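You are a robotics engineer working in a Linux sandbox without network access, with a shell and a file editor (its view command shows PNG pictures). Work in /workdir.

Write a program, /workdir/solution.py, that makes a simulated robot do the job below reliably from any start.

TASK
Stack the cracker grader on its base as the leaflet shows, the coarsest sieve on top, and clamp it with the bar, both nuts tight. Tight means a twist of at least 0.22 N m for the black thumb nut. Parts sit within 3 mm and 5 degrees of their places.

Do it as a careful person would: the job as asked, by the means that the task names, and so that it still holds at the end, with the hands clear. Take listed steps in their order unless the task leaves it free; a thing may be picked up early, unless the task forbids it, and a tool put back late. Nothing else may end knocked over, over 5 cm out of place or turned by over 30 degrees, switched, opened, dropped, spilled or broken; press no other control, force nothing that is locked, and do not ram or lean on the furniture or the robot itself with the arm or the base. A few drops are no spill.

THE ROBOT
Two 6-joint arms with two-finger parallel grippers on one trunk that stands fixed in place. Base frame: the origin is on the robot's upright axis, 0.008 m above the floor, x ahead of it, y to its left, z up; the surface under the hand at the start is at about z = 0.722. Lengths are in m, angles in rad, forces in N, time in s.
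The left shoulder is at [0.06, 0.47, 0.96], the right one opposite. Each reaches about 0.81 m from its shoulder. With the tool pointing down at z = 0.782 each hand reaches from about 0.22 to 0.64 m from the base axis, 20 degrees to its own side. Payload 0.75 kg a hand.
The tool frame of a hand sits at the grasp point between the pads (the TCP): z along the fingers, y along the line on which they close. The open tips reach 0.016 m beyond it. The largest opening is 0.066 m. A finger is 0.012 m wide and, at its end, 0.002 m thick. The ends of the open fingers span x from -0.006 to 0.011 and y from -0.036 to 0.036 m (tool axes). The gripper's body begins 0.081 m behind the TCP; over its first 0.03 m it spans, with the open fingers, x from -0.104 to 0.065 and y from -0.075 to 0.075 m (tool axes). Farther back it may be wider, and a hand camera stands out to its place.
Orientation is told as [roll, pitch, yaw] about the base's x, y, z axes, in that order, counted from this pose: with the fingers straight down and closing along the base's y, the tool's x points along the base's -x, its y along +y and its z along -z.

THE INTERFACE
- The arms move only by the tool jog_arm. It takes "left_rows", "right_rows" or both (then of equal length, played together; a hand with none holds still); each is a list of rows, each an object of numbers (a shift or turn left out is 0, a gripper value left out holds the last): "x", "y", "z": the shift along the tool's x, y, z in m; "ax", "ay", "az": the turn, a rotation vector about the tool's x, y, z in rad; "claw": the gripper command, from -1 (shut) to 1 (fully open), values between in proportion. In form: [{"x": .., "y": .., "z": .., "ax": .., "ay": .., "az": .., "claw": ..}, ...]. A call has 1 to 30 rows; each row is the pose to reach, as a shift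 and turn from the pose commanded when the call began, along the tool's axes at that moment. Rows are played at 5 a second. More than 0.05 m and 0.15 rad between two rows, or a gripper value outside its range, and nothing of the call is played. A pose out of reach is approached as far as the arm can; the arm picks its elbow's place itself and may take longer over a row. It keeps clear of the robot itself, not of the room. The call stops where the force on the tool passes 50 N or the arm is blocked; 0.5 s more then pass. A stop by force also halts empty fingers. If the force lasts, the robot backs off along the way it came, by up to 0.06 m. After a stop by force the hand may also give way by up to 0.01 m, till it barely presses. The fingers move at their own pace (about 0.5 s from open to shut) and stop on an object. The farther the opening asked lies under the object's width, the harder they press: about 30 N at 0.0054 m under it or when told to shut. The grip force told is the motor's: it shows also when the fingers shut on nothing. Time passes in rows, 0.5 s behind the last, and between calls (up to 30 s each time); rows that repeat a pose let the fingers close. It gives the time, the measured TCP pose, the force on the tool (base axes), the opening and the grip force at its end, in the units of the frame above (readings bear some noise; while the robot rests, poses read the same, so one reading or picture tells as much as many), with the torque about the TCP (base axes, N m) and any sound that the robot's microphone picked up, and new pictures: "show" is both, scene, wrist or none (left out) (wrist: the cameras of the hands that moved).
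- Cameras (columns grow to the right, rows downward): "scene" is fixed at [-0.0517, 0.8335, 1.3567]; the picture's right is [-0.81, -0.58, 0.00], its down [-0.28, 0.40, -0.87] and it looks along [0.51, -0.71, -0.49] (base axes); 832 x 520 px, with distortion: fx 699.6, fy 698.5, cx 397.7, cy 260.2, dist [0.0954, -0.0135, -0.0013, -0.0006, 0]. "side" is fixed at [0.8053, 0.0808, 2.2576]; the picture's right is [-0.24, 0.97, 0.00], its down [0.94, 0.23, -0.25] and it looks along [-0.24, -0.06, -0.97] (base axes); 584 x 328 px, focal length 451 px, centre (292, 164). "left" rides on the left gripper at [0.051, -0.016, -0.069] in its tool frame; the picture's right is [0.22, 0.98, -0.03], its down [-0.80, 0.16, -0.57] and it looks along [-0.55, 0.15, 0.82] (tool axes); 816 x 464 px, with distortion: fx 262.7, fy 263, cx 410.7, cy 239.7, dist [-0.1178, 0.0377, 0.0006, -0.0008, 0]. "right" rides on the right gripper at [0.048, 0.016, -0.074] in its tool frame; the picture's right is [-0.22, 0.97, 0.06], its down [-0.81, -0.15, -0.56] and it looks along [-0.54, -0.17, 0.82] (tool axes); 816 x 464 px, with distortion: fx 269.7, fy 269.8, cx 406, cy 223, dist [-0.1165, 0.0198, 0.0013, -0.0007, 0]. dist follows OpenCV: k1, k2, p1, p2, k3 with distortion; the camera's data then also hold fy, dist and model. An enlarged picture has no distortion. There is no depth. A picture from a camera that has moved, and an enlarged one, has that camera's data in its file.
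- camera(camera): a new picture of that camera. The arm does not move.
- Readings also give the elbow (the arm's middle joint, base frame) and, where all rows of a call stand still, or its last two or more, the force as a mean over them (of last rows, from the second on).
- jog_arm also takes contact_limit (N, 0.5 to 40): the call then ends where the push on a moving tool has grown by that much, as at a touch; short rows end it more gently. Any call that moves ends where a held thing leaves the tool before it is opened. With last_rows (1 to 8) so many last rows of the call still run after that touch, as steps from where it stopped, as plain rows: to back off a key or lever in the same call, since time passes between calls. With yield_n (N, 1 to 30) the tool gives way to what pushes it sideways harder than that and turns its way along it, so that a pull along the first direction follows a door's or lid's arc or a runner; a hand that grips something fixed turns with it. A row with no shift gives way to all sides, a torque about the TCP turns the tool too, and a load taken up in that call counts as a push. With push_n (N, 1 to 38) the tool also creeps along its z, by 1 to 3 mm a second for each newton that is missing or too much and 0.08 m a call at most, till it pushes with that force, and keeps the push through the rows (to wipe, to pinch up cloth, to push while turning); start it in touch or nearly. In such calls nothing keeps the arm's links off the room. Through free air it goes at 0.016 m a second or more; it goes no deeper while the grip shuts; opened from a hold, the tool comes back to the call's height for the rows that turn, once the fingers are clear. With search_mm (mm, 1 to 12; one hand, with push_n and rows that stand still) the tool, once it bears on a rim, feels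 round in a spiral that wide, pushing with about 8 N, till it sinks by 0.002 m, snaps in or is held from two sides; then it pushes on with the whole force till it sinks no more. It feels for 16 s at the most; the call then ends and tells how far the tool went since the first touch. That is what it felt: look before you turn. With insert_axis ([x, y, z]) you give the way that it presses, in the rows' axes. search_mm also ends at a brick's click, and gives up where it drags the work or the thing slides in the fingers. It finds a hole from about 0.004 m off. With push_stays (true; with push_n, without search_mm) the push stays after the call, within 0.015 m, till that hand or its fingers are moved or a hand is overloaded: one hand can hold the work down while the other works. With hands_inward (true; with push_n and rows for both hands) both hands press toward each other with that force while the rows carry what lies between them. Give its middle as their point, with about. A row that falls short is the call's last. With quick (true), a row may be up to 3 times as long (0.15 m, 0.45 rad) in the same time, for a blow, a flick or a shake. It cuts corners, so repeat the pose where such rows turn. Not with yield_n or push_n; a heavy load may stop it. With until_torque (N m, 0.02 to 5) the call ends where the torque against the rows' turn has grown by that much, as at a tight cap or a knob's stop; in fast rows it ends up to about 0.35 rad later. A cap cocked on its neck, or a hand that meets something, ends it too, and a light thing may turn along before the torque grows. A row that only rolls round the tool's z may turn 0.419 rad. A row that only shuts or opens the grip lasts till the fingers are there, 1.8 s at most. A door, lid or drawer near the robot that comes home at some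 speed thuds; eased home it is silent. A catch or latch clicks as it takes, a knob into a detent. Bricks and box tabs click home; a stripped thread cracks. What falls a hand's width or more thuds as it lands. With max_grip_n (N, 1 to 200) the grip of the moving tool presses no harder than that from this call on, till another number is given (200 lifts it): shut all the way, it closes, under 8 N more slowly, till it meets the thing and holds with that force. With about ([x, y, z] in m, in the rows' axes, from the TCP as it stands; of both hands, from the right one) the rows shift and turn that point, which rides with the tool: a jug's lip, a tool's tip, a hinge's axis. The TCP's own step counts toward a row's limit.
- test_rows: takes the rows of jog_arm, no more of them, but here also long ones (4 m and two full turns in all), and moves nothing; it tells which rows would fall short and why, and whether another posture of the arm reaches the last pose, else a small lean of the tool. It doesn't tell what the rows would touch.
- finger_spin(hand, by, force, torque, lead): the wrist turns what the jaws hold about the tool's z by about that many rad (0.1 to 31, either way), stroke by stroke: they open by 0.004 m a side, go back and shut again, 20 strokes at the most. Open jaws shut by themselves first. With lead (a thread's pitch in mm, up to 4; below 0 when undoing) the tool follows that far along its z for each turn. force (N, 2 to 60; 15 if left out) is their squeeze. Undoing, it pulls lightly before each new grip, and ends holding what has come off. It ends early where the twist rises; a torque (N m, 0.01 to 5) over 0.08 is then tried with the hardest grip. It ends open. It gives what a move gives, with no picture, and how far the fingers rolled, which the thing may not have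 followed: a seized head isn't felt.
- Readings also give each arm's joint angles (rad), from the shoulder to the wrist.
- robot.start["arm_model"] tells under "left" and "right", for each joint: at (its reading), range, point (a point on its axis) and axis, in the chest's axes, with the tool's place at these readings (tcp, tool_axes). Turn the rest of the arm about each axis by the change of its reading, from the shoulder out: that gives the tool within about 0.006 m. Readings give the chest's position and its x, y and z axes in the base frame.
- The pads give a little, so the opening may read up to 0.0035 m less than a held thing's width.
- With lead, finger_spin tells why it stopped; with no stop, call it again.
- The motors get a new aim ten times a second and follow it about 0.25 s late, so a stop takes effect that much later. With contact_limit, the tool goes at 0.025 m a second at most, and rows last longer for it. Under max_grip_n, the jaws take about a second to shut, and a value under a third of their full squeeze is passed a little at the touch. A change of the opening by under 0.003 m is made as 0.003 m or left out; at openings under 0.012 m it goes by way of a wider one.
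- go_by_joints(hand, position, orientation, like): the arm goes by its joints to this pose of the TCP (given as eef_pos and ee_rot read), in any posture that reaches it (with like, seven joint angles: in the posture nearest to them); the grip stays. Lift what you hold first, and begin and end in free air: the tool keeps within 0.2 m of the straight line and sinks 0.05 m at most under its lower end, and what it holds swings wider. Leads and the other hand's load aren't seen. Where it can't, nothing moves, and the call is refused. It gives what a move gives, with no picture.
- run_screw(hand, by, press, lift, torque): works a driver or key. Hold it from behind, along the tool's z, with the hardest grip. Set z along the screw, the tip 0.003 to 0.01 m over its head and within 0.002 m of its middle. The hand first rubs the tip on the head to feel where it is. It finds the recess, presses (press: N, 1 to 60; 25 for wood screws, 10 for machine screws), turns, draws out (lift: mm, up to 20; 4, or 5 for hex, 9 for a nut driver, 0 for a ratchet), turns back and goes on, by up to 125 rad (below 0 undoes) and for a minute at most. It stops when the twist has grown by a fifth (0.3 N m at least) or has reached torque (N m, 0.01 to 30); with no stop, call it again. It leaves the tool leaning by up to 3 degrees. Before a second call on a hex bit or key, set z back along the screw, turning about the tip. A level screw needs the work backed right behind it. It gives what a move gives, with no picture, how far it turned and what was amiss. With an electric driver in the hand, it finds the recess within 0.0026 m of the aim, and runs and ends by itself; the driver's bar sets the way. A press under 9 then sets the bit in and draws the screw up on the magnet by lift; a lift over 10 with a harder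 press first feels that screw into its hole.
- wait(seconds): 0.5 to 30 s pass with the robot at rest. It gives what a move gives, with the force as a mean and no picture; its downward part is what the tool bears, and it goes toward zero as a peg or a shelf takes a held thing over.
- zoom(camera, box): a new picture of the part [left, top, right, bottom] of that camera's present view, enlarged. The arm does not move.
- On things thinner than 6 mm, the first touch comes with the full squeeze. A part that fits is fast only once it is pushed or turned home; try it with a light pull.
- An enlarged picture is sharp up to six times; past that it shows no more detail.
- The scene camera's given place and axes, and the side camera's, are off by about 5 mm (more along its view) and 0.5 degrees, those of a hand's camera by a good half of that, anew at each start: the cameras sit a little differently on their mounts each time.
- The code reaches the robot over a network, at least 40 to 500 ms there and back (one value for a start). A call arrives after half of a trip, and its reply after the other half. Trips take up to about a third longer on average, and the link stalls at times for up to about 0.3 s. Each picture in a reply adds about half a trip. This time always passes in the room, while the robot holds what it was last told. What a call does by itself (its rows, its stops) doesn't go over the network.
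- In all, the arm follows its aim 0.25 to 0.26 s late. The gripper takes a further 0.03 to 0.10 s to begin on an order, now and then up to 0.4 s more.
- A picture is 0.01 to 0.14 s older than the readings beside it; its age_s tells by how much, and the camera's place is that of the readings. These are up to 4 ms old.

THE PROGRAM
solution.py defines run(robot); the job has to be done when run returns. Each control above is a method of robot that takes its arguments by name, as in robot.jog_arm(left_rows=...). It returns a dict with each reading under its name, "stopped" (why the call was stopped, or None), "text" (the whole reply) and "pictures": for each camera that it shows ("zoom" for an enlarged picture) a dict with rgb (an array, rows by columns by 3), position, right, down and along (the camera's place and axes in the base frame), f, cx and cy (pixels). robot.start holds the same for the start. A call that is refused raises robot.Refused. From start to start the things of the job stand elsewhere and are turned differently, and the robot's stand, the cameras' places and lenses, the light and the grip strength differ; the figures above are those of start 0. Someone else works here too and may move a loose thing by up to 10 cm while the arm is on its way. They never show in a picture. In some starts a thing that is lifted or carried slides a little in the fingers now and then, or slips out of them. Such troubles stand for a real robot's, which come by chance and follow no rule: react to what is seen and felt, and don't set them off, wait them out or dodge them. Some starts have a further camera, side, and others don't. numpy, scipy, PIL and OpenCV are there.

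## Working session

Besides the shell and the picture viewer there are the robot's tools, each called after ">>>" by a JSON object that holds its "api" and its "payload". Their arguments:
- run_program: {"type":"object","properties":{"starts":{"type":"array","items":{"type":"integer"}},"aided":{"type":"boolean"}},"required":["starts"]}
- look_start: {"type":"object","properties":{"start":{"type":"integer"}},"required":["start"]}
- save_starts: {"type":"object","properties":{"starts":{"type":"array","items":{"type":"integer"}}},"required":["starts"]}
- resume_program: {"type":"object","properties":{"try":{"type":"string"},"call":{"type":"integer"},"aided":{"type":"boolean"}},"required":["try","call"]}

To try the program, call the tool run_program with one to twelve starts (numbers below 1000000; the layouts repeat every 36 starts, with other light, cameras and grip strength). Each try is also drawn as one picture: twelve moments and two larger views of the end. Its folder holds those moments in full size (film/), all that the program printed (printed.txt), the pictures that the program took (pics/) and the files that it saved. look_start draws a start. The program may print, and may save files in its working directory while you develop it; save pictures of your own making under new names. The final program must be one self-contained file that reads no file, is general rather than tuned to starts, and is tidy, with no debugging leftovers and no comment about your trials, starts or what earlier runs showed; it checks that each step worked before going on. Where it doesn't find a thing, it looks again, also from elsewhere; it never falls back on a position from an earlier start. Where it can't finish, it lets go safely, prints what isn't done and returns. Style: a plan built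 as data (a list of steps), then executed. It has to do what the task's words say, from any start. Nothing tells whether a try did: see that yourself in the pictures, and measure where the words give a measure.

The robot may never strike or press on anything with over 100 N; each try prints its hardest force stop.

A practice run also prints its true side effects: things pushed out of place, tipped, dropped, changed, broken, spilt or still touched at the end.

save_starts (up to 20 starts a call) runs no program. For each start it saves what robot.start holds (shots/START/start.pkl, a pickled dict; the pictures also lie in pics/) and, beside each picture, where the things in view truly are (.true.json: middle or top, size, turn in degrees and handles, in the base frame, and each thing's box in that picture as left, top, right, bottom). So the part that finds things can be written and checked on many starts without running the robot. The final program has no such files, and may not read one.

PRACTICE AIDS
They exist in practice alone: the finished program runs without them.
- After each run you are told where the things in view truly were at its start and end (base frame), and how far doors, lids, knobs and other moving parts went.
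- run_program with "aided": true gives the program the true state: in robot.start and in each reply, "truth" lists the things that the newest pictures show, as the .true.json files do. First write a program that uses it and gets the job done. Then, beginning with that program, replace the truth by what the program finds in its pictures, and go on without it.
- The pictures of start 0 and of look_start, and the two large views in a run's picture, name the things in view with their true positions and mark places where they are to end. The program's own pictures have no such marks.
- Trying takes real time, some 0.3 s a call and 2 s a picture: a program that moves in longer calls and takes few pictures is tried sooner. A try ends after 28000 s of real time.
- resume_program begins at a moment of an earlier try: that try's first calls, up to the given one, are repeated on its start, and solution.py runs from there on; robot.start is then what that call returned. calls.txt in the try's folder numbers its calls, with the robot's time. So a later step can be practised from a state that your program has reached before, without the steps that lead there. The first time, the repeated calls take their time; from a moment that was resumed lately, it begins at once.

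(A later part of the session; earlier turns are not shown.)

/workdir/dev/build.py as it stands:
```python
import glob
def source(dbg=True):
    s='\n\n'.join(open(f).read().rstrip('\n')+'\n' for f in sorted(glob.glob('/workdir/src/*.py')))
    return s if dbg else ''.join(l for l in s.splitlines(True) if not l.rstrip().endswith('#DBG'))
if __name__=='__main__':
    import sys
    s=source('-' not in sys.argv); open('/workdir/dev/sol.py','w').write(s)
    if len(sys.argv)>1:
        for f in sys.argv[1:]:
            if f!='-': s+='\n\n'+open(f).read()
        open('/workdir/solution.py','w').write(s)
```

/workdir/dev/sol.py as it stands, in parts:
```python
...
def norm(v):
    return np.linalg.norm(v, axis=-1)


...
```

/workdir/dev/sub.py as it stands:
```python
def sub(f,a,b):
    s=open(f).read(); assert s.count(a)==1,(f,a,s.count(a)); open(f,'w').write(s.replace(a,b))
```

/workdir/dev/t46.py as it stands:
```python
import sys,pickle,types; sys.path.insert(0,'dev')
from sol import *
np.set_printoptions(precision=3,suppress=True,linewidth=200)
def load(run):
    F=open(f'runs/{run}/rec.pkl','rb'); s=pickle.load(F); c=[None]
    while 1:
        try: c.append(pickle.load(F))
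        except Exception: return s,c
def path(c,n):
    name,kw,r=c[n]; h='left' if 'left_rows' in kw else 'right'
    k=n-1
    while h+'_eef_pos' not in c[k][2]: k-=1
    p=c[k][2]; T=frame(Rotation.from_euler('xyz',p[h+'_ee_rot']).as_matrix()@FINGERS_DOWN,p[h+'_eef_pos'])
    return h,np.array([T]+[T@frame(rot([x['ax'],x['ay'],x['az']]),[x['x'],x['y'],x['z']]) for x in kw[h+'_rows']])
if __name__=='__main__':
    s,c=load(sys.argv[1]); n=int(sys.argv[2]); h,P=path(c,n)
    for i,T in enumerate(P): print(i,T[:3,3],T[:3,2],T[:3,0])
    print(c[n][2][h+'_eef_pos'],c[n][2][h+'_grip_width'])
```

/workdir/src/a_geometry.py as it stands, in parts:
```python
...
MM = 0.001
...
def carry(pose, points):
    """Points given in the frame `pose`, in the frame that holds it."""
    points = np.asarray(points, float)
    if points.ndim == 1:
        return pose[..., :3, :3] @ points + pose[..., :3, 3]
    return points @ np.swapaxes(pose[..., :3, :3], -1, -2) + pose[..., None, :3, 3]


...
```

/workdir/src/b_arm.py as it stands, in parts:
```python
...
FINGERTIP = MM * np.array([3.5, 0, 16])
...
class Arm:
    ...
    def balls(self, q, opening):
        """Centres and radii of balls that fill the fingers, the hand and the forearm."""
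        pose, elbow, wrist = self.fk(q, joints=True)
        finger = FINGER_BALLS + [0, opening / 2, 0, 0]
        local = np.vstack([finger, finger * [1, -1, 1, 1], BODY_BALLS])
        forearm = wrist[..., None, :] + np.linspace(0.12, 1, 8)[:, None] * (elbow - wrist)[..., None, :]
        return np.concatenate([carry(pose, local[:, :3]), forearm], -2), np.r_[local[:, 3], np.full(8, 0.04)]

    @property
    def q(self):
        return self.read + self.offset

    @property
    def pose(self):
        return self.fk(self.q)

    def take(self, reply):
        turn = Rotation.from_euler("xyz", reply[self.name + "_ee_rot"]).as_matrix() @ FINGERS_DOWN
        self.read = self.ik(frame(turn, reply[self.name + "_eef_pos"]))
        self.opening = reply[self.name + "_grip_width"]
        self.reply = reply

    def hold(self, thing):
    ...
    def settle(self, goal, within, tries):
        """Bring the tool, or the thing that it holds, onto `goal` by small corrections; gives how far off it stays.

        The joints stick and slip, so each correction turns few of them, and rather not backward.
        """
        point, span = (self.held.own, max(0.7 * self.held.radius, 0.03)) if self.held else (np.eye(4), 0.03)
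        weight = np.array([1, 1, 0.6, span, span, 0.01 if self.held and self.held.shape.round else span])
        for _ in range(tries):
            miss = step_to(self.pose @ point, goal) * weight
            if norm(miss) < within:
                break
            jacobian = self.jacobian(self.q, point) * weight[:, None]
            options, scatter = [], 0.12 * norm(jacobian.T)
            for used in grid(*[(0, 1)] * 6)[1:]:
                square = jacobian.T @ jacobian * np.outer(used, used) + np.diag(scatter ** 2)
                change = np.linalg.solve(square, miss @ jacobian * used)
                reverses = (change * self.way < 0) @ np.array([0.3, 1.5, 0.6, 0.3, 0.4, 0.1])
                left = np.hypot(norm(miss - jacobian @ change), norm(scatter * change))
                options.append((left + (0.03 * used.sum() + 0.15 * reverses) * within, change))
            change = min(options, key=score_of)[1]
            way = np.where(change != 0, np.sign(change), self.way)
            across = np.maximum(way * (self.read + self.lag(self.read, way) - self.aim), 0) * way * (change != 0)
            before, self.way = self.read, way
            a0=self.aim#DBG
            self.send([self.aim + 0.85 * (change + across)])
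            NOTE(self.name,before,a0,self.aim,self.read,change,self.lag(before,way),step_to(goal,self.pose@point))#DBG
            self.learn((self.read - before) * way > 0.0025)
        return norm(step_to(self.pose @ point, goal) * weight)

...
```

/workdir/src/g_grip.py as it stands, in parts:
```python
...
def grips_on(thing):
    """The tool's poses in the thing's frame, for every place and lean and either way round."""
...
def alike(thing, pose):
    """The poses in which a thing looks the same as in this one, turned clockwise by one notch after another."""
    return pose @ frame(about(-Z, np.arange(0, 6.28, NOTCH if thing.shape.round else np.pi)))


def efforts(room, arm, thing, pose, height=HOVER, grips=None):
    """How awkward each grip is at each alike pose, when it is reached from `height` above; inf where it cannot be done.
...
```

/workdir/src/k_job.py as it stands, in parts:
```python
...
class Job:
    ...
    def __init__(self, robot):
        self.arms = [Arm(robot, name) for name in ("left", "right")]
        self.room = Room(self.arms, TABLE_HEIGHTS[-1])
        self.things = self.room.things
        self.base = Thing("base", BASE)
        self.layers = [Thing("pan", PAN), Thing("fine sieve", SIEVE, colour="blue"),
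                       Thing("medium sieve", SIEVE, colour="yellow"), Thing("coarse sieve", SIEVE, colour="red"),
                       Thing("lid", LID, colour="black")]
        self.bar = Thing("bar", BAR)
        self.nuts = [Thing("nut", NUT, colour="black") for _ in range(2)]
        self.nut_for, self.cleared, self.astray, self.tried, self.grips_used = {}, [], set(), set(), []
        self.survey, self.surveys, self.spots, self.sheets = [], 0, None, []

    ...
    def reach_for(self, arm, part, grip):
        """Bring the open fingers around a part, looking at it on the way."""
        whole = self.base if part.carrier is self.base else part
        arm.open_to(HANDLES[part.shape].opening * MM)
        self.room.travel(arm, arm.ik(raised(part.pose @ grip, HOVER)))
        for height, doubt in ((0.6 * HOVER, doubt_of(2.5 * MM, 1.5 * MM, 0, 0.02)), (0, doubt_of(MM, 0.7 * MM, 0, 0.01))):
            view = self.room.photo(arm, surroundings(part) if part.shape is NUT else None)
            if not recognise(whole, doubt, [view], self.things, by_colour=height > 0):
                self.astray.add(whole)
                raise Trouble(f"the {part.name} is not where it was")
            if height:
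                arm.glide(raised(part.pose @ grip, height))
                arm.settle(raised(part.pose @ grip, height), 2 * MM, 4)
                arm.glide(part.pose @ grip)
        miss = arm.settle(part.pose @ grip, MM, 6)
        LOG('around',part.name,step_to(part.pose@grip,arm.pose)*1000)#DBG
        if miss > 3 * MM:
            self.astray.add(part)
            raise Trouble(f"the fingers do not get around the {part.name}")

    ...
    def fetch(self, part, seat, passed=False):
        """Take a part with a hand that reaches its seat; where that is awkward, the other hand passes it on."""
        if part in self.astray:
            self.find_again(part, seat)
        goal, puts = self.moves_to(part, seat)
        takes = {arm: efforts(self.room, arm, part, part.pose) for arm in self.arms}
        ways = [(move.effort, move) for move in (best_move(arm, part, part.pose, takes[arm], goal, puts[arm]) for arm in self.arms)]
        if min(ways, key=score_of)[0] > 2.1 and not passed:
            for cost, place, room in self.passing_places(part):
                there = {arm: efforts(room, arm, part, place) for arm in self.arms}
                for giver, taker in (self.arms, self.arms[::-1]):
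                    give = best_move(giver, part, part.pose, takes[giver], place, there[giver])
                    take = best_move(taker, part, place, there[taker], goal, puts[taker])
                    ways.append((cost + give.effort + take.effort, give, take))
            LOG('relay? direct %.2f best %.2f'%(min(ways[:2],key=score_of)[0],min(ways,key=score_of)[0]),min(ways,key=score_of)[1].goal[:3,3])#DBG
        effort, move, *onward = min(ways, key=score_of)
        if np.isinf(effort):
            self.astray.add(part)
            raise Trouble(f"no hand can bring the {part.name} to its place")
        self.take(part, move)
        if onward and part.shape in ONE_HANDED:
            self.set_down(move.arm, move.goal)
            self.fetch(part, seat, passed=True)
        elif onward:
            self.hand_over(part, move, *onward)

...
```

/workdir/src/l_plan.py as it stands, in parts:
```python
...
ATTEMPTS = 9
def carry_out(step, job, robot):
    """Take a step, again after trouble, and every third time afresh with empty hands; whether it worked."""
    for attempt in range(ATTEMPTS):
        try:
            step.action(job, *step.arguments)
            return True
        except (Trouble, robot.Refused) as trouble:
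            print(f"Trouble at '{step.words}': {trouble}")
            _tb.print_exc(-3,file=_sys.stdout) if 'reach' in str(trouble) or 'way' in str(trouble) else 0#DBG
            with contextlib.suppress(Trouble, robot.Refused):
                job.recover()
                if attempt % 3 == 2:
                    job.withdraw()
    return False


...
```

```bash
cd /workdir && cat > /tmp/a.py <<'E'
import sys; sys.path.insert(0,'dev')
from t46 import *
s,c=load('044_start3896')
for n in range(473,518):
    name,kw,r=c[n]
    if 'right_eef_pos' in r:
        print(n,name,np.array(r['right_eef_pos'])*1000,np.array(r['right_force']),np.array(r['right_torque']),round(r['right_grip_width']*1000,1),np.array(r['right_joint angles']))
E
python3 /tmp/a.py; dev/lg 044_start3896 | sed -n 1,27p | cut -c1-200; dev/dv 044_start3896 3 0.8 476 479 496 511 514
```

```text
473 jog_arm [476.1  11.6 978.1] [0.5 1.3 0. ] [-0.09  0.    0.12] 46.1 [ 0.583  0.841  0.     0.909  1.169  1.222 -1.421]
474 jog_arm [ 401.8 -135.6  857.7] [13.3  9.6 -2.9] [-0.07  0.25  0.08] 46.1 [0.656 0.497 0.    1.587 0.346 0.993 0.682]
475 jog_arm [ 324.  -298.7  792.5] [ 9.6  6.6 -6. ] [-0.23  0.23 -0.13] 46.1 [ 0.691  0.344  0.     2.129 -0.246  0.838  2.471]
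477 jog_arm [ 322.8 -302.5  774.5] [2.5 3.5 4.5] [-0.24  0.25 -0.15] 46.1 [ 0.686  0.394  0.     2.138 -0.264  0.792  2.494]
478 jog_arm [ 322.6 -303.1  755.4] [-1.1  0.6 19.1] [-0.26  0.02 -0.16] 45.1 [ 0.691  0.449  0.     2.142 -0.293  0.737  2.541]
480 jog_arm [ 323.  -302.9  755.2] [-3.6 -2.7 26.6] [-0.26 -0.2  -0.22] 45.1 [ 0.691  0.45   0.     2.142 -0.297  0.735  2.548]
481 jog_arm [ 323.7 -303.   754.9] [-9.2 -5.2 38. ] [ 0.11 -0.66 -0.18] 44.2 [ 0.691  0.45   0.     2.143 -0.302  0.73   2.546]
482 jog_arm [ 324.6 -302.9  754.7] [-10.8  -7.3  45.3] [-0.29 -0.35 -0.18] 44.2 [ 0.693  0.45   0.     2.143 -0.305  0.726  2.548]
483 jog_arm [ 324.6 -302.3  755.3] [0.7 1.4 2.5] [ 0.03 -0.19  0.1 ] 45.4 [ 0.693  0.449  0.     2.143 -0.305  0.726  2.548]
484 go_by_joints [ 324.5 -302.3  755.3] [-1.1  0.7  4.2] [-0.11 -0.04  0.03] 45.8 [ 0.693  0.449  0.     2.143 -0.305  0.726  2.548]
485 go_by_joints [ 325.1 -301.9  755.1] [1.3 2.  8.4] [-0.34 -0.09 -0.11] 45.4 [ 0.691  0.449  0.     2.143 -0.302  0.723  2.545]
486 jog_arm [ 325.1 -301.9  755.3] [0.8 1.7 7.8] [-0.33 -0.07 -0.1 ] 45.4 [ 0.691  0.449  0.     2.143 -0.302  0.721  2.545]
487 jog_arm [ 325.1 -301.8  755.3] [2.3 0.8 8.4] [-0.35 -0.05 -0.09] 45.4 [ 0.691  0.449  0.     2.143 -0.302  0.721  2.545]
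488 jog_arm [ 325.4 -301.6  755.4] [2.4 1.9 7.8] [-0.36 -0.05 -0.08] 45.4 [ 0.691  0.447  0.     2.143 -0.3    0.719  2.543]
489 jog_arm [ 326.2 -300.4  755.5] [ 0.8  1.8 -0.5] [-0.23  0.11  0.02] 57.6 [ 0.689  0.447  0.     2.143 -0.298  0.714  2.541]
490 jog_arm [ 325.5 -298.6  783.6] [ 2.6  2.1 -8.6] [ 0.26 -0.28  0.1 ] 57.6 [ 0.688  0.36   0.     2.147 -0.26   0.784  2.485]
491 jog_arm [ 325.9 -299.   783.9] [ 5.   3.6 -7.4] [ 0.05  0.03 -0.05] 45.8 [ 0.688  0.36   0.     2.147 -0.264  0.784  2.491]
492 jog_arm [ 320.  -304.   788.9] [-1.  -0.9 -8.6] [ 0.23 -0.27  0.1 ] 45.8 [ 0.688  0.347  0.     2.147 -0.251  0.831  2.47 ]
494 jog_arm [ 322.1 -303.2  771.7] [ 0.9 -0.1  4.6] [-0.22  0.25 -0.1 ] 45.8 [ 0.688  0.398  0.     2.147 -0.272  0.777  2.492]
495 jog_arm [ 321.2 -302.5  755.5] [-8.1 -5.  22.8] [-0.15 -0.2  -0.09] 44.8 [ 0.693  0.447  0.     2.147 -0.288  0.733  2.532]
497 jog_arm [ 321.7 -302.6  755.3] [-16.2  -9.3  35.3] [-0.21 -0.18 -0.14] 44.2 [ 0.693  0.449  0.     2.145 -0.29   0.731  2.536]
498 jog_arm [ 323.5 -301.9  755. ] [-18.4 -10.   42.4] [-0.28 -0.32 -0.18] 44.2 [ 0.693  0.449  0.     2.143 -0.297  0.726  2.543]
499 jog_arm [ 324.1 -301.   755.4] [1.2 1.7 2.5] [ 0.07 -0.14  0.13] 45.4 [ 0.693  0.447  0.     2.143 -0.297  0.723  2.545]
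500 go_by_joints [ 324.1 -301.1  755.4] [0.4 2.  1. ] [-0.04 -0.05  0.09] 45.4 [ 0.693  0.447  0.     2.143 -0.297  0.723  2.545]
501 go_by_joints [ 324.5 -300.9  755.4] [1.5 1.5 7.1] [-0.26  0.08 -0.18] 45.4 [ 0.693  0.447  0.     2.143 -0.298  0.721  2.545]
502 jog_arm [ 324.9 -300.9  755.4] [1.6 1.9 6.2] [-0.29  0.13 -0.16] 45.4 [ 0.693  0.447  0.     2.143 -0.298  0.719  2.545]
503 jog_arm [ 324.9 -300.9  755.4] [0.8 1.1 6.2] [-0.27  0.13 -0.18] 45.4 [ 0.693  0.447  0.     2.143 -0.298  0.719  2.545]
504 jog_arm [ 324.9 -300.9  755.4] [1.5 1.1 6.1] [-0.26  0.12 -0.17] 45.4 [ 0.693  0.447  0.     2.143 -0.298  0.719  2.545]
505 jog_arm [ 324.9 -300.8  755.6] [ 1.6  0.9 -0.9] [-0.18  0.06  0.04] 57.3 [ 0.693  0.447  0.     2.143 -0.298  0.719  2.545]
506 jog_arm [ 322.3 -302.3  782. ] [ 0.8 -0.8 -9. ] [ 0.25 -0.28  0.12] 57.3 [ 0.693  0.368  0.     2.149 -0.272  0.799  2.503]
507 jog_arm [ 322.6 -301.6  783.2] [ 5.2  3.9 -5.9] [-0.32  0.17 -0.01] 46.4 [ 0.693  0.363  0.     2.149 -0.269  0.799  2.503]
508 jog_arm [ 315.8 -297.2  787. ] [-7.4 -3.3  2.6] [ 0.09 -0.35  0.05] 46.4 [ 0.531  0.344  0.     2.147  0.138  0.81  -0.164]
509 jog_arm [ 321.  -303.   788.4] [-6.9 -2.5  2. ] [-0.09 -0.21  0.01] 46.4 [ 0.351  0.38   0.     2.142  0.45   0.878 -2.353]
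510 jog_arm [ 321.8 -303.4  788.4] [-8.  -3.9  3. ] [ 0.03 -0.35 -0.14] 46.4 [ 0.346  0.38   0.     2.142  0.457  0.88  -2.405]
512 jog_arm [ 325.  -301.7  773.9] [-5.2 -2.5  5. ] [-0.02  0.34  0.12] 46.4 [ 0.351  0.421  0.     2.138  0.473  0.827 -2.424]
513 jog_arm [ 323.2 -302.2  752.7] [-10.1  -4.7  12.3] [0.06 0.09 0.18] 46.1 [ 0.349  0.485  0.     2.138  0.503  0.78  -2.473]
515 jog_arm [ 323.4 -302.2  752.6] [-14.3  -4.5  14.7] [ 0.1  -0.29  0.06] 45.8 [ 0.349  0.485  0.     2.138  0.503  0.78  -2.477]
516 jog_arm [ 324.3 -302.1  751.4] [-3.7 -1.9 13.8] [-0.13  0.52  0.19] 26.2 [ 0.347  0.489  0.     2.136  0.508  0.773 -2.471]
517 jog_arm [ 324.3 -302.4  782.5] [ 9.6  3.5 -8.9] [ 0.06 -0.27 -0.13] 26.2 [ 0.347  0.398  0.     2.138  0.466  0.855 -2.423]
STEP 0 calibrate the arms 0 0 cpu 1
 50 108 calibrated 246 0.83
STEP 1 find the base 50 108 cpu 6
 50 108 rec ring 22 [2.9 -0.3 7.3 0. 0. 0. ] out 0.24 match 0.94 black
 50 108 rec base 22 [-0. 0.1 0.1 1.7 -0.5 0.6] out 0.28 match 0.95 pale
STEP 2 find the parts 50 108 cpu 30
 50 108 rec lid 22 [2.1 0.2 -2.6 3.6 2.1 0. ] out 0.47 match 0.98 black
 50 108 found lid [556.1 -209.8 737.8] 0.0 T(556 -210 751 y-93 t0)
 50 108 rec coarse sieve 22 [-0.8 0.8 -1.5 -3.4 17.5 -0.1] out 0.31 match 0.87 red
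 50 108 found coarse sieve [501.7 432.9 738.9] 0.0 T(501 433 755 y-117 t0)
 50 108 rec medium sieve 22 [0.4 -1.5 -2.3 -9.8 15.5 -0.1] out 0.32 match 0.94 yellow
 50 108 found medium sieve [608.9 -371.2 738.1] 0.0 T(609 -371 755 y106 t0)
 50 108 rec fine sieve 22 [-1.3 1.9 -2. -11.5 12.1 0. ] out 0.31 match 0.86 blue
 50 108 found fine sieve [365.1 380.3 738.4] 0.0 T(365 380 755 y127 t0)
 50 108 rec pan 22 [-0.3 -1.4 -1. -1.4 2.3 0. ] out 0.35 match 0.96 pale
 50 108 found pan [491.8 266.7 739.4] 0.0 T(492 267 755 y56 t0)
 50 108 rec bar 22 [-0.7 -0.1 -2.7 -17.7 75.5 11.7] out 0.39 match 0.98 pale
 50 108 found bar [370.2 -247.9 737.7] 0.0 T(370 -247 744 y-77 t0)
 50 108 rec nut 22 [1.5 -0.5 -2.8 34.7 -17.9 0.1] out 0.31 match 0.98 black
 50 108 found nut [451.3 -320.9 737.6] 0.0 T(451 -320 745 y-107 t0)
 50 108 rec nut 22 [0.9 -0.6 -2.5 20.7 -34.3 0. ] out 0.30 match 0.99 black
 50 108 found nut [322.6 -302.8 730. ] 0.0 T(323 -302 737 y-86 t0)
STEP 3 read the sieves' order from the leaflet 50 108 cpu 73
 52 142 leaflet 2335 0
STEP 4 measure the base 52 142 cpu 74
 58 164 rec base 3 [0.58 0.05 -0.13 -0.51 -0.9 0.4 ] out 0.37 match 0.98 pale
 58 164 base [447.5 13.8 731.3] [-0.15 -0.01] 100.6 0.9329 T(447 14 827 y-79 t0 s0.932)
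```

View /tmp/v.png

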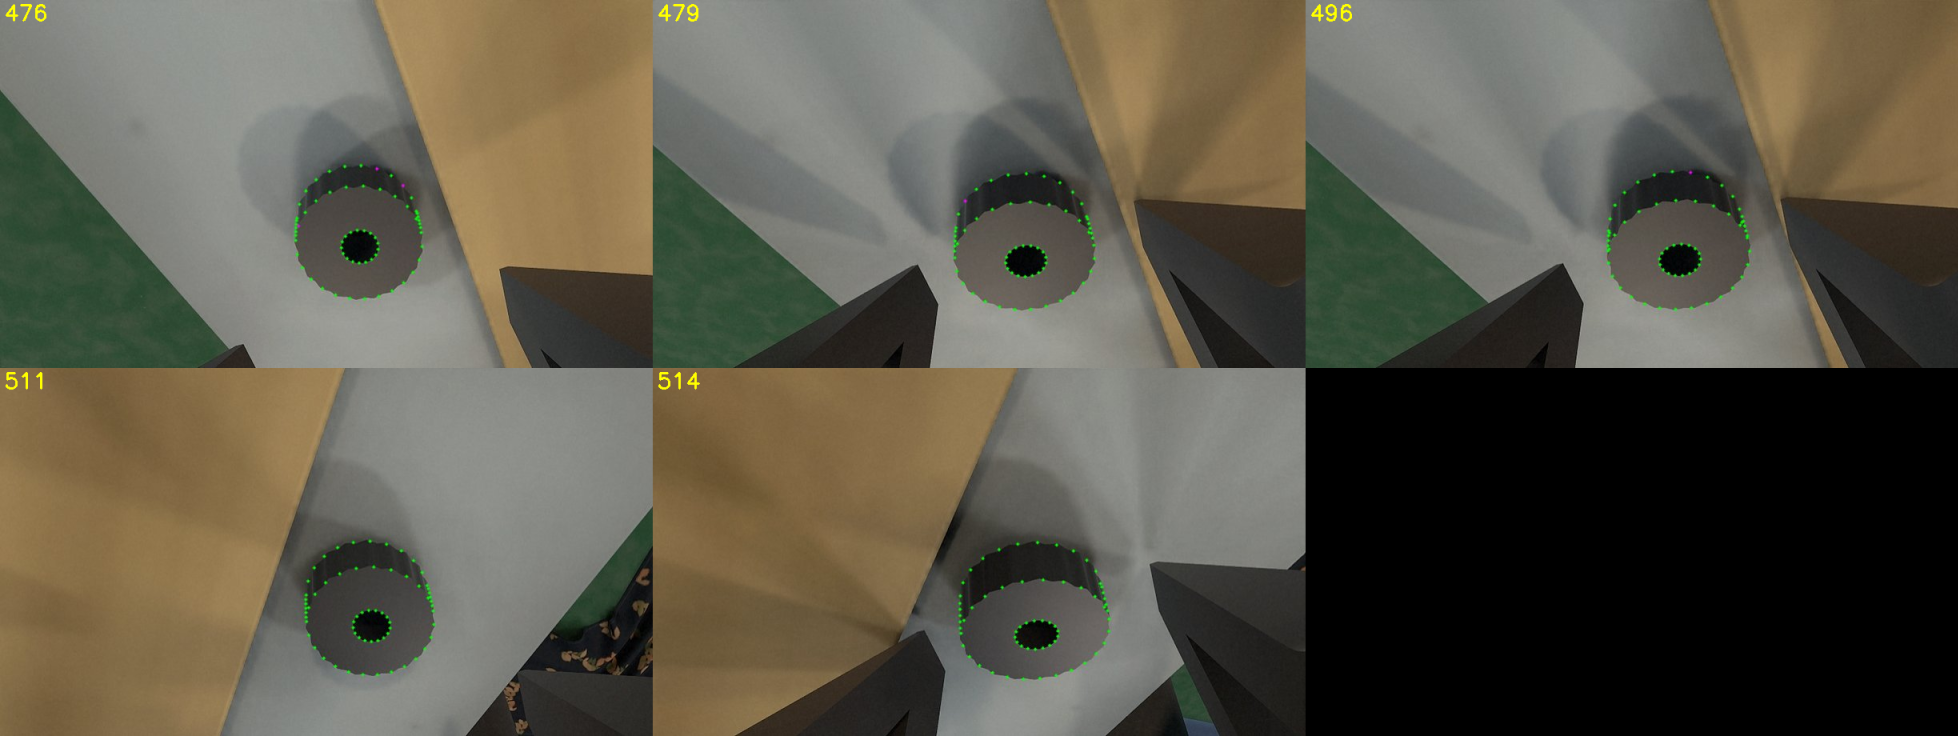

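```bash
cd /workdir && cat src/g_grip.py; grep -n "NUT\b\|^BOARD\|^NUT" src/d_shapes.py; sed -n 270,320p src/k_job.py
```

```text
# ---------------------------------------------------------------- choosing grips

# How the fingers take each shape, closing along its y (mm): where, between which heights, how wide
# it is there and how far they open around it.
Handle = namedtuple("Handle", "xs y low top width opening")
BY_THE_WALL = Handle([0], 61.2, 17, 35, 3, 28)
HANDLES = {PAN: BY_THE_WALL, SIEVE: BY_THE_WALL, LID: Handle([0], 0, 13, 24, 30, 50),
           BAR: Handle([-44, -22, 0, 22, 44], 0, 3, 11, 26, 44), NUT: Handle([0], 0, 3, 12, 29.5, 46),
           BESIDE_LID: Handle([0], 76, 3, 9, 0, 0)}
LEANS = np.unique(np.outer([-1, 1], [0, 7.5, 15, 22.5, 30, 37, 42, 45.5, 49, 52.5])) * DEG
NOTCH = 10 * DEG
HOVER = 0.04

Move = namedtuple("Move", "effort arm grip start goal")


def grips_on(thing):
    """The tool's poses in the thing's frame, for every place and lean and either way round."""
    handle = HANDLES[thing.shape]
    x, lean, flip = grid(handle.xs, LEANS, (0, np.pi)).T
    z = handle.low + 6.5 * abs(np.sin(lean))
    tips = np.c_[x + (z - handle.top) * np.tan(lean), np.full(len(z), handle.y), z] * thing.scale * MM
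    return frame(about(Y, lean) @ about(Z, flip) @ FINGERS_DOWN, tips) @ frame(shift=-FINGERTIP)


def has_in_fingers(arm, thing):
    width = HANDLES[thing.shape].width * thing.scale * MM
    return max(width - 5 * MM, 0.6 * MM) < arm.opening < width + 6 * MM


def alike(thing, pose):
    """The poses in which a thing looks the same as in this one, turned clockwise by one notch after another."""
    return pose @ frame(about(-Z, np.arange(0, 6.28, NOTCH if thing.shape.round else np.pi)))


def efforts(room, arm, thing, pose, height=HOVER, grips=None):
    """How awkward each grip is at each alike pose, when it is reached from `height` above; inf where it cannot be done.

    The margins are narrower for a thing that is in the hand already.
    """
    handle, (least_slack, least_gap) = HANDLES[thing.shape], (-0.06, 1.5 * MM) if thing is arm.held else (0, 3 * MM)
    tools = alike(thing, pose) @ (grips_on(thing) if grips is None else grips)[:, None]
    postures = arm.ik(raised(tools, np.linspace(0, height, int(height / 0.025) + 2)[:, None, None]))
    slack = arm.slack(postures).min(0)
    usable = (slack > least_slack) & (np.ptp(postures, axis=0).max(-1) < 1)
    gaps = np.zeros(slack.shape)
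    gaps[usable] = np.min([room.clearance(arm, postures[:, usable], opening * MM, thing, precise=True)
                           for opening in {handle.width, handle.opening}], (0, 1))
    effort = 3 * np.maximum(0.5 - slack, 0) ** 2 + 0.15 * abs(postures[0, ..., 3]) + 3 * np.maximum(1 - gaps / 0.02, 0) ** 2
    return np.where(gaps > least_gap, effort, np.inf)


def sweeps(room, arm, nut, pose, grips):
    """How far each grip can turn a nut clockwise from each alike pose."""
    postures = arm.ik(alike(nut, pose) @ grips[:, None])
    easy = efforts(room, arm, nut, raised(pose, -4 * MM), 6 * MM, raised(grips, 4 * MM)) < 1.7
    onward = easy & np.roll(easy, -1, 1) & (abs(np.roll(postures, -1, 1) - postures).max(-1) < 0.4)
    return NOTCH * np.cumprod([np.roll(onward, -count, 1) for count in range(28)], 0).sum(0)


def best_move(arm, thing, start, take, goal=None, put=None):
    """The easiest grip for taking a thing at `start` and putting it at `goal`, given the efforts at both.

    An upright hand is preferred, with its camera well above the thing.
    """
    if goal is None:
        goal, put = start, np.zeros_like(take)
    grips = grips_on(thing)
    lean, eye = np.pi - tilt_of(grips), carry(grips, arm.mount[:3, 3])[:, 2] - thing.height
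    total = take.min(1) + put.min(1) + 1.5 * lean ** 2 + 1.5 * lean ** 4 + 400 * carry(grips, FINGERTIP)[:, 0] ** 2
    total += np.where(eye > 0.012, 3 * np.maximum(1 - eye / 0.04, 0) ** 2, np.inf)
    best = total.argmin()
    return Move(total[best], arm, grips[best], alike(thing, start)[take[best].argmin()], alike(thing, goal)[put[best].argmin()])
101:NUT = Shape(tubes=[(0, 4.3, 14.7, 3, 13), (0, 4.3, 9, 0, 3)], sides=[(0, 14.8, 3, 13)],
        if arm.held:
            arm.hold(None)
        arm.open_to((HANDLES[part.shape].width * part.scale + 13) * MM)
        arm.back_off()

    def set_down(self, arm, place):
        """Lower the held part onto the bar, or onto the table or a board, whichever it meets."""
        part = arm.held
        self.room.travel(arm, arm.ik(raised(place, 0.03) @ inv(part.own)))
        self.check_hold(arm)
        arm.settle(raised(place, 0.02), 2 * MM, 4)
        if place[2, 3] > self.room.table + 0.03:
            feel_down(arm, place, MM)
        else:
            for height in np.arange(0.006, -0.02, -0.004):
                arm.glide(raised(place, height) @ inv(part.own), learn=False)
                LOG('lower',round(height*1000),step_to(place,part.pose)*1000)#DBG
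                if part.place[2] > place[2, 3] + height + 4 * MM:
                    break
        self.let_go(arm, part)
        part.pose = frame(about(Z, yaw_of(part.pose)), part.place)
        LOG('set down',part.place*1000,TRUE(part))#DBG
        views = [self.room.photo(arm)] + self.room.look([arm], surroundings(part), 0.22, 0.8, part)
        if recognise(part, doubt_of(3 * MM, 2 * MM, turn=0.03), views, self.things):
            self.astray.discard(part)

    def gap_around(self, part, place):
        """How far a part would be from all other things at that place."""
        points = carry(place @ inv(part.pose), np.vstack([part.outline, part.place]))
        return min(thing.distance(points).min() for thing in self.things + self.room.obstacles if thing is not part)

    def put_back(self):
        """Set what the hands hold down where it, or else another part, has lain, or between such places."""
        between = [frame(shift=(a + b) / 2) for a, b in itertools.combinations(self.room.ground, 2)]
        for arm in self.arms:
            if part := arm.held:
                for place in self.cleared[::-1] + [place for place in between if self.gap_around(part, place) > 0.01]:
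                    effort = efforts(self.room, arm, part, place, 0.03, inv(part.own)[None])
                    if np.isfinite(effort.min()) and self.gap_around(part, place) > 0:
                        self.set_down(arm, alike(part, place)[effort.argmin()])
                        break
                else:
                    raise Trouble(f"there is no place to set the {part.name} down")

    def free_places(self, part):
        """Places between the arms where the table has room for a round part and shows no edge, each with a cost."""
        middle = np.array([0.42, 0, self.room.table + BOARD / 2])
        cells = level_cells(middle, 0.4) + Z * middle[2]
        views = self.room.look(self.arms, middle + grid((-0.15, 0, 0.15), (-0.25, 0, 0.25), [0]), 0.4, 1.2)
        edges, shown = chart(views, cells, self.things)
        rough = np.where(shown, ndimage.gaussian_filter(abs(edges), 1), 0.55)
```

```bash
cd /workdir && cat > dev/t51.py <<'E'
import sys,glob,os; sys.path.insert(0,'dev')
from t46 import *
for d in sorted(glob.glob('runs/043_*')+glob.glob('runs/044_*')):
    if not os.path.exists(d+'/rec.pkl'): continue
    s,c=load(d[5:]); out=[]
    for n in range(1,len(c)):
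        name,kw,r=c[n]
        if name!='jog_arm': continue
        h='left' if 'left_rows' in kw else 'right'
        f=np.array(r[h+'_force'])
        if f[2]>18 or norm(f)>32: out.append(f"{n}{'s' if len(kw[h+'_rows'])==1 else 'm'}:{f[2]:.0f}/{norm(f):.0f}")
    print(d[5:],' '.join(out))
    del c
E
python3 dev/t51.py | cut -c1-700
```

```text
043_start2606 
043_start2643 453m:-8/32 457m:-1/32 483m:0/33
043_start3013 492s:3/32 548m:-1/33 694m:-1/32 709m:-1/34
043_start3050 
043_start3087 240m:-0/35 247s:0/34 248s:-0/33 249s:-0/32
043_start3124 570m:0/38 574m:0/33 590m:1/33 594m:-0/32 598m:-0/33 607m:-0/33 616m:1/34 626s:-12/36
043_start3161 
043_start3198 547m:22/22
043_start3235 238m:-7/33 266s:-8/35 281m:-0/34 300s:-0/32 422m:2/35 434m:3/33 448m:3/33 452m:4/33
043_start3272 
043_start3310 354m:-2/37 361s:1/34 362s:0/33 364s:-0/32 368s:-1/32
043_start3347 
044_start3087 270m:-0/33 666m:-2/32 683m:0/32 711m:-2/33 713m:-1/33 731s:-6/33 765s:-7/36
044_start3600 314s:-2/32 316s:-1/32 386m:-10/33 441m:-6/32 443m:0/32
044_start3637 139s:-3/32 140s:-2/36 147s:-2/36 156s:-2/33 161s:-3/35 175s:-3/34 326m:2/33 335s:1/32 339s:1/33
044_start3674 261s:-1/32 444m:-6/33 576m:18/19
044_start3711 
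044_start3748 229s:4/32 550m:11/33
044_start3785 175m:-5/34 203m:-4/33
044_start3822 
044_start3859 208s:-2/32 272m:1/33 276s:1/32
044_start3896 409m:4/33 418m:5/33 421m:9/32 478m:19/19 480s:27/27 481s:38/39 482s:45/47 495m:23/25 497s:35/40 498s:42/47 601s:7/33
044_start3933 172m:-7/37 323m:0/35 332s:-1/36 333s:-1/35 334s:-1/35 339s:-1/34 343s:-1/35 344s:-1/35 345s:-1/32 348s:-1/34 533m:24/26
044_start3970 424m:-1/34 523m:9/33 524m:10/32
```

```bash
cd /workdir && cp -r src dev/src_044 && PYTHONPATH=dev python3 - <<'E'
from sub import sub
sub('src/b_arm.py','''    def take(self, reply):
''','''    @property
    def bears_down(self):
        """Whether the tool rests on something, with more force than the joints' friction accounts for."""
        return self.reply[self.name + "_force"][2] > 25

    def take(self, reply):
''')
sub('src/b_arm.py','''            if norm(miss) < within:
                break
''','''            if norm(miss) < within or self.bears_down and miss[2] < 0:
                break
''')
sub('src/k_job.py','''        self.nut_for, self.cleared, self.astray, self.tried, self.grips_used = {}, [], set(), set(), []
''','''        self.nut_for, self.cleared, self.astray, self.tried = {}, [], set(), set()
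        self.grips_used, self.blocked = [], []
''')
sub('src/k_job.py','''        if miss > 3 * MM:
            self.astray.add(part)
''','''        if miss > 3 * MM or arm.bears_down:
            self.astray.add(part)
            self.blocked.append(arm.pose)
''')
sub('src/k_job.py','''        takes = {arm: efforts(self.room, arm, part, part.pose) for arm in self.arms}
''','''        takes = {arm: efforts(self.room, arm, part, part.pose) + 2 * likeness(part, self.blocked) for arm in self.arms}
''')
sub('src/g_grip.py','''def sweeps(room, arm, nut, pose, grips):
''','''def likeness(thing, others):
    """How much each grip at each alike pose shuts at the same place, and along the same line, as these tool poses."""
    tools = alike(thing, thing.pose) @ grips_on(thing)[:, None]
    return sum((norm(carry(tools, FINGERTIP) - carry(other, FINGERTIP)) < 0.015) * (tools[..., :3, 1] @ other[:3, 1]) ** 4
               for other in others)


def sweeps(room, arm, nut, pose, grips):
''')
E
grep -n "def carry" -A8 src/a_geometry.py; cat dev/mk; dev/mk 044_start3896 13
```

```text
66:def carry(pose, points):
67-    """Points given in the frame `pose`, in the frame that holds it."""
68-    points = np.asarray(points, float)
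69-    if points.ndim == 1:
70-        return pose[..., :3, :3] @ points + pose[..., :3, 3]
71-    return points @ np.swapaxes(pose[..., :3, :3], -1, -2) + pose[..., None, :3, 3]
72-
73-
74-def raised(pose, height):
#!/bin/bash
# mk [run step]  -> solution.py with harness; prints the call to resume from
cd /workdir; python3 dev/build.py dev/rec.py dev/tools.py dev/dbg.py
if [ -n "$1" ]; then n=$(grep "^STEP $2 " runs/$1/log.txt | awk '{print $(NF-3)}'); sed -i "s/^RESUME=None/RESUME=('$1',$2,$n)/" solution.py; echo resume $1 call $n; fi
python3 -m py_compile solution.py
resume 044_start3896 call 472
```

```bash
cd /workdir && grep -n "RESUME" -A14 dev/dbg.py | head -80
```

```text
23:RESUME=None
24-AFTER=''
25-@harness
26-def run(robot):
27:    if RESUME:
28:        d=f'/workdir/runs/{RESUME[0]}/'; _R[0]=robot=Recorder(robot,_pk.load(open(d+'rec.pkl','rb'))); robot.n=RESUME[2]
29-        import os
30:        late=not os.path.exists(d+f'step{RESUME[1]}.pkl'); job=restore(d+f'step{RESUME[1]-late}.pkl',robot); job.__dict__.setdefault('grips_used',[])
31-        if late:
32-            for a in job.arms: a.take(robot._r.wait(seconds=.5)); a.aim_anew()
33-            job.nut_for[-POST].own[2,3]=NUT_ON_BAR*MM*job.base.scale; job.nut_gap(-POST)
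34-        exec(AFTER)
35:        _steps(job,robot,RESUME[1])
36-    else:
37-        _R[0]=robot=Recorder(robot); _steps(Job(robot),robot,0)
38-def NOTE(*a):
39-    with open('notes.pkl','ab') as f: _pk.dump((_R[0].n,)+a,f)
40-def _true(t):
41-    r=_R[0]; key={'base':'grader base'}.get(t.name,t.name); c=[x for x in r.truth or [] if key in x['name'] and 'yaw' in x and 'mailer' not in x['name']]
42-    return min(c,key=lambda x:norm(np.array(x['centre'])-t.place)) if c else None
43-def MISS(part,base,seat):
44-    p,b=_true(part),_true(base)
45-    if not(p and b): return ''
46-    s=sum(b['size'])/.556; h=heading(np.array(b['yaw']*DEG)); h=h*np.sign(h@base.pose[:3,0])
47-    return 'TM(%.0f %.0f %.1f t%d)'%(*((np.array(p['centre'])-b['centre'])*1000-h*seat.x*s-Z*(seat.z+part.shape.height*500-103)*s),p['tilt'])
48-def STACK(job):
49-    b=_true(job.base); o=''
```

```bash
cd /workdir && sed -i "s/job.__dict__.setdefault('grips_used',\[\])/job.__dict__.setdefault('grips_used',[]); job.__dict__.setdefault('blocked',[])/" dev/dbg.py && dev/mk 044_start3896 13
```

```text
resume 044_start3896 call 472
```

>>> {"api": "resume_program", "payload": {"try": "044_start3896", "call": 472, "aided": true}}

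```text
start 3896: the program ran to its end; ended at 1583 s after 152 calls; force stops 0; side effects: none; picture: runs/045_start3896/film.png
truly, at the start (base frame, m): grader base middle [0.447, 0.014, 0.827], turned -79.0 degrees; crumb pan middle [0.492, 0.267, 0.755], turned 56.0 degrees; fine sieve middle [0.365, 0.38, 0.755], turned 127.0 degrees; medium sieve middle [0.609, -0.371, 0.755], turned 106.0 degrees; coarse sieve middle [0.501, 0.433, 0.755], turned -117.0 degrees; grader lid middle [0.556, -0.21, 0.751], turned -93.0 degrees; clamp bar middle [0.37, -0.247, 0.744], turned -77.0 degrees; black thumb nut middle [0.323, -0.302, 0.737], turned -86.0 degrees; black thumb nut middle [0.451, -0.32, 0.745], turned -107.0 degrees; grader parts board middle [0.478, -0.249, 0.735], turned -84.0 degrees; grader parts board middle [0.443, 0.329, 0.735], turned -83.0 degrees
truly, at the end (base frame, m): grader base middle [0.447, 0.014, 0.827], turned -79.0 degrees; crumb pan middle [0.447, 0.014, 0.79], turned -13.0 degrees; fine sieve middle [0.448, 0.014, 0.816], turned -133.0 degrees; medium sieve middle [0.448, 0.015, 0.842], turned -175.0 degrees; coarse sieve middle [0.448, 0.014, 0.868], turned -65.0 degrees; grader lid middle [0.449, 0.014, 0.89], turned -66.0 degrees; clamp bar middle [0.447, 0.014, 0.908], turned 100.0 degrees; black thumb nut middle [0.462, -0.063, 0.92], turned 88.0 degrees; black thumb nut middle [0.433, 0.091, 0.92], turned -42.0 degrees; brown mailer left front ear middle [0.433, -0.511, 0.732], turned to -0.0 degrees (shut 90.0, open 0.0); brown mailer front wall middle [0.4, -0.629, 0.732], turned to 0.0 degrees (shut 90.0, open 0.0); brown mailer left outer wall middle [0.518, -0.531, 0.732], turned to 0.0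 degrees (shut 90.0, open 0.0); grader parts board middle [0.443, 0.329, 0.735], turned -83.0 degrees; brown mailer left wall top middle [0.526, -0.503, 0.732], turned to 0.0 degrees (shut 90.0, open 0.0); brown mailer left inner wall middle [0.533, -0.474, 0.732], turned to 0.0 degrees (shut 90.0, open 0.0); brown mailer middle [0.485, -0.652, 0.732], turned -105.0 degrees
truly, parts that move: brown mailer left front ear turns from 90 (shut) to 0 (open) degrees: -0 at the start, -0 to -0 on the way, -0 at the end; brown mailer front wall turns from 90 (shut) to 0 (open) degrees: 0 at the start, 0 to 0 on the way, 0 at the end; brown mailer left outer wall turns from 90 (shut) to 0 (open) degrees: 0 at the start, 0 to 0 on the way, 0 at the end; brown mailer left wall top turns from 90 (shut) to 0 (open) degrees: 0 at the start, 0 to 0 on the way, 0 at the end; brown mailer left inner wall turns from 90 (shut) to 0 (open) degrees: 0 at the start, 0 to 0 on the way, 0 at the end; brown mailer right front ear turns from 90 (shut) to 0 (open) degrees: -0 at the start, -0 to -0 on the way, -0 at the end; brown mailer left back ear turns from 90 (shut) to 0 (open) degrees: 0 at the start, 0 to 0 on the way, 0 at the end; brown mailer left lid wing turns from 90 (shut) to 0 (open) degrees: 0 at the start, 0 to 0 on the way, 0 at the end
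```

```bash
cd /workdir && dev/lg 045_start3896 | head -40 | cut -c1-200;  dev/lg 045_start3896 | tail -8 | cut -c1-220
```

```text
STEP 13 start the second nut 472 1098 cpu 2
 472 1098 take nut right effort 0.45 lean 15
 476 1112 rec nut 1 [0.31 -0.28 0.02 0. 0. 0. ] out 0.54 match 0.97 black
 479 1116 rec nut 1 [0.08 -0.09 -0.15 0. 0. 0. ] out 0.51 match 0.99 black
 480 1117 around nut [2.3 0.6 5. 2.2 -13.5 -10.6]
Trouble at 'start the second nut': the fingers do not get around the nut
 495 1150 rec nut 3 [-0.1 0.2 -2.5 8.5 2.2 0. ] out 0.46 match 0.95 black
 495 1150 found nut [322.8 -303. 729.9] 0.0 T(323 -302 737 y-86 t0)
 495 1150 take nut right effort 0.48 lean 15
 499 1162 rec nut 1 [-0.39 -0.33 0.17 0. 0. 0. ] out 0.51 match 0.99 black
 502 1166 rec nut 1 [-0. 0. -0.15 0. 0. 0. ] out 0.49 match 0.99 black
 503 1167 around nut [-0.4 -0.2 -1.2 4.3 10.3 1. ]
 504 1168 shut 26.6
 506 1170 rec nut 1 [-0.5 -0.3 -0. -1.6 1.7 0. ] out 0.52 match 0.98 black
 508 1178 rec nut 1 [-0.3 0.1 -0.2 -1.5 -0.4 0. ] out 0.39 match 0.98 black
 515 1201 gauge nut 0.96 base [0.12 -0.53 0.23 0.89] miss [1. 0.7 9.9 -3.6 -7. ] TM(1 1 9.6 t0)
 516 1203 near 7 [-0. 0.7 6.6]
 518 1205 near 5 [0.9 -0.6 4.2]
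 521 1208 near 3.5 [-0.6 -0.4 3.3]
 526 1213 near 2 [-0.33 -0.66 0.96]
 527 1214 down [0.2 -0.1 2.7]
 528 1215 down [1.1 0.7 2.9]
 529 1216 down [0.32 0.64 -0.85]
 531 1216 gauge nut 0.96 base [0.56 -0.28 0.1 0.06] miss [-0.4 0.1 -0.3 0.4 -7.5] TM(-1 -0 -0.4 t0)
 533 1227 wrench right sweep 110 lean 15 left 39.9
 534 1232 swing 1.92 left 38.0 open 26.6 T 0.09 [-0.16 -0.18 0.9 ] Fz -5.8 T(461 -63 927 y66 t0) T(447 14 827 y-79 t0 s0.932)
 535 1239 swing 0.00 left 38.0 open 37.4 T -0.05 [-0.13 -0.7 0.77] Fz -4.4 T(461 -63 927 y66 t0) T(447 14 827 y-79 t0 s0.932)
 536 1243 swing 1.22 left 36.7 open 27.2 T 0.09 [-0.59 -0.15 0.21] Fz -0.2 T(461 -63 926 y-5 t0) T(447 14 827 y-79 t0 s0.932)
 537 1248 swing 0.00 left 36.7 open 37.1 T -0.09 [1.5 -2. -1.1] Fz -4.5 T(461 -63 926 y-5 t0) T(447 14 827 y-79 t0 s0.932)
 542 1260 gauge nut 0.98 base [-0.36 0.07 -0.33 0.17] miss [-0.1 0.1 -1. 0.7 5.7] TM(-1 -0 -1.4 t0)
STEP 14 tighten the second nut 542 1260 cpu 12
 546 1274 rec base 1 [0.03 -0.04 -0.56 0. 0. -0.28] out 0.43 match 0.98 pale
 549 1278 rec base 1 [0.16 -0. -0.05 -0. -0. -0.58] out 0.45 match 0.99 pale
 549 1278 around nut [-0.6 -0.5 0. -0.5 2.8 -1.1]
 549 1278 wrench right sweep 140 lean 23 left 36.1
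 550 1286 swing 2.44 left 33.6 open 26.6 T 0.24 [-1.1 -0. -3.5] Fz -0.3 T(461 -63 926 y-144 t0) T(447 14 827 y-80 t0 s0.932)
 551 1293 swing 0.00 left 33.6 open 37.8 T -0.14 [0.8 0.29 -0.11] Fz -4.3 T(461 -63 926 y-144 t0) T(447 14 827 y-80 t0 s0.932)
 552 1300 swing 2.44 left 31.2 open 27.2 T 0.16 [0.6 -1. -0.5] Fz 0.3 T(461 -63 926 y74 t0) T(447 14 827 y-79 t0 s0.932)
 553 1307 swing 0.00 left 31.2 open 37.1 T -0.14 [0.1 -1.4 -1. ] Fz -4.1 T(461 -63 926 y74 t0) T(447 14 827 y-79 t0 s0.932)
 554 1314 swing 2.44 left 28.8 open 27.2 T 0.17 [0.2 -0.6 -0.5] Fz 0.0 T(461 -63 925 y-65 t0) T(447 14 827 y-79 t0 s0.932)
 618 1561 rec base 3 [-0.1 0.5 0.7 -0.1 0.1 3.3] out 0.40 match 0.94 pale
 618 1561 base [447.4 13.8 730.6] [-0.12 -0.04] 100.5 0.9329 T(447 14 827 y-79 t0 s0.932) p(0.1 0.1|0 0) f(0.3 0.7|1 0) m(0.6 1.2|1 1) c(1.0 0.6|1 0) l(1.0 0.1|2 0) b(-0.6 0.4|0 0)
 622 1571 gauge nut 0.94 base [0.01 -0.35 -0.15 0.26] miss [-0.3 0.6 0.2 -1.3 1.7] TM(0 -0 0.3 t0)
 622 1571 tightened 0.41 gap 0.19 left -0.2 T(462 -63 920 y88 t0) T(447 14 827 y-79 t0 s0.932)
STEP 15 see that the layers stand in line 622 1571 cpu 19
DONE 622 1571
real time 955.7793214321136 cpu 19.553117031
624 1582.5 s jog_arm
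```

```bash
cd /workdir && PYTHONPATH=dev python3 - <<'E'
from sub import sub
sub('src/l_plan.py','''    for attempt in range(ATTEMPTS):
''','''    troubles = (Trouble, robot.Refused, ValueError)
    for attempt in range(ATTEMPTS):
''')
sub('src/l_plan.py','except (Trouble, robot.Refused) as trouble:','except troubles as trouble:')
sub('src/l_plan.py','with contextlib.suppress(Trouble, robot.Refused):','with contextlib.suppress(*troubles):')
E
python3 dev/build.py - && python3 -m py_compile solution.py && grep -c -E "LOG|NOTE\(|DRAW|DBG|open\(|truth|pickle" solution.py; wc solution.py; cp solution.py dev/final_046.py; head -40 solution.py
python3 -c "
print([(s,s%36) for s in [4000+37*i for i in range(12)]])"
```

```text
3
  2021  12667 104005 solution.py
"""Stack the cracker grader in the leaflet's order, lay the bar on it and tighten both nuts.

The arms first calibrate themselves from their hand cameras. Every part is then found by
fitting its outline to the pictures, and every step of the plan is checked the same way.
Lengths are in m and angles in rad; a pose is a 4 x 4 matrix in the base frame.
"""
import contextlib
import copy
import itertools
from collections import namedtuple

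import cv2
import numpy as np
from scipy import linalg, ndimage, signal, sparse
from scipy.sparse.csgraph import connected_components, dijkstra
from scipy.spatial import ConvexHull
from scipy.spatial.transform import Rotation

MM = 0.001
DEG = np.pi / 180
X, Y, Z = np.eye(3)
FINGERS_DOWN = np.diag([-1.0, 1.0, -1.0])


class Trouble(Exception):
    """A step did not work as planned."""


class NoWay(Trouble):
    """An arm has no safe way to where it should go."""


# ---------------------------------------------------------------- geometry

def norm(v):
    return np.linalg.norm(v, axis=-1)


def unit(v):
    return v / np.maximum(norm(v), 1e-12)[..., None]
[(4000, 4), (4037, 5), (4074, 6), (4111, 7), (4148, 8), (4185, 9), (4222, 10), (4259, 11), (4296, 12), (4333, 13), (4370, 14), (4407, 15)]
```

```bash
cd /workdir && grep -n -E "LOG|NOTE\(|DRAW|DBG|open\(|truth|pickle" solution.py; df -h /workdir | tail -1; python3 -c "
print([(s,s%36) for s in [5015+37*i for i in range(36)]])"
```

```text
1995:WITHDRAWAL = Step("take the hands away", Job.withdraw)
2019:    if not carry_out(WITHDRAWAL, job, robot):
2020:        left.append(WITHDRAWAL)
/dev/vda        252G   12G   70G  14% /
[(5015, 11), (5052, 12), (5089, 13), (5126, 14), (5163, 15), (5200, 16), (5237, 17), (5274, 18), (5311, 19), (5348, 20), (5385, 21), (5422, 22), (5459, 23), (5496, 24), (5533, 25), (5570, 26), (5607, 27), (5644, 28), (5681, 29), (5718, 30), (5755, 31), (5792, 32), (5829, 33), (5866, 34), (5903, 35), (5940, 0), (5977, 1), (6014, 2), (6051, 3), (6088, 4), (6125, 5), (6162, 6), (6199, 7), (6236, 8), (6273, 9), (6310, 10)]
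```

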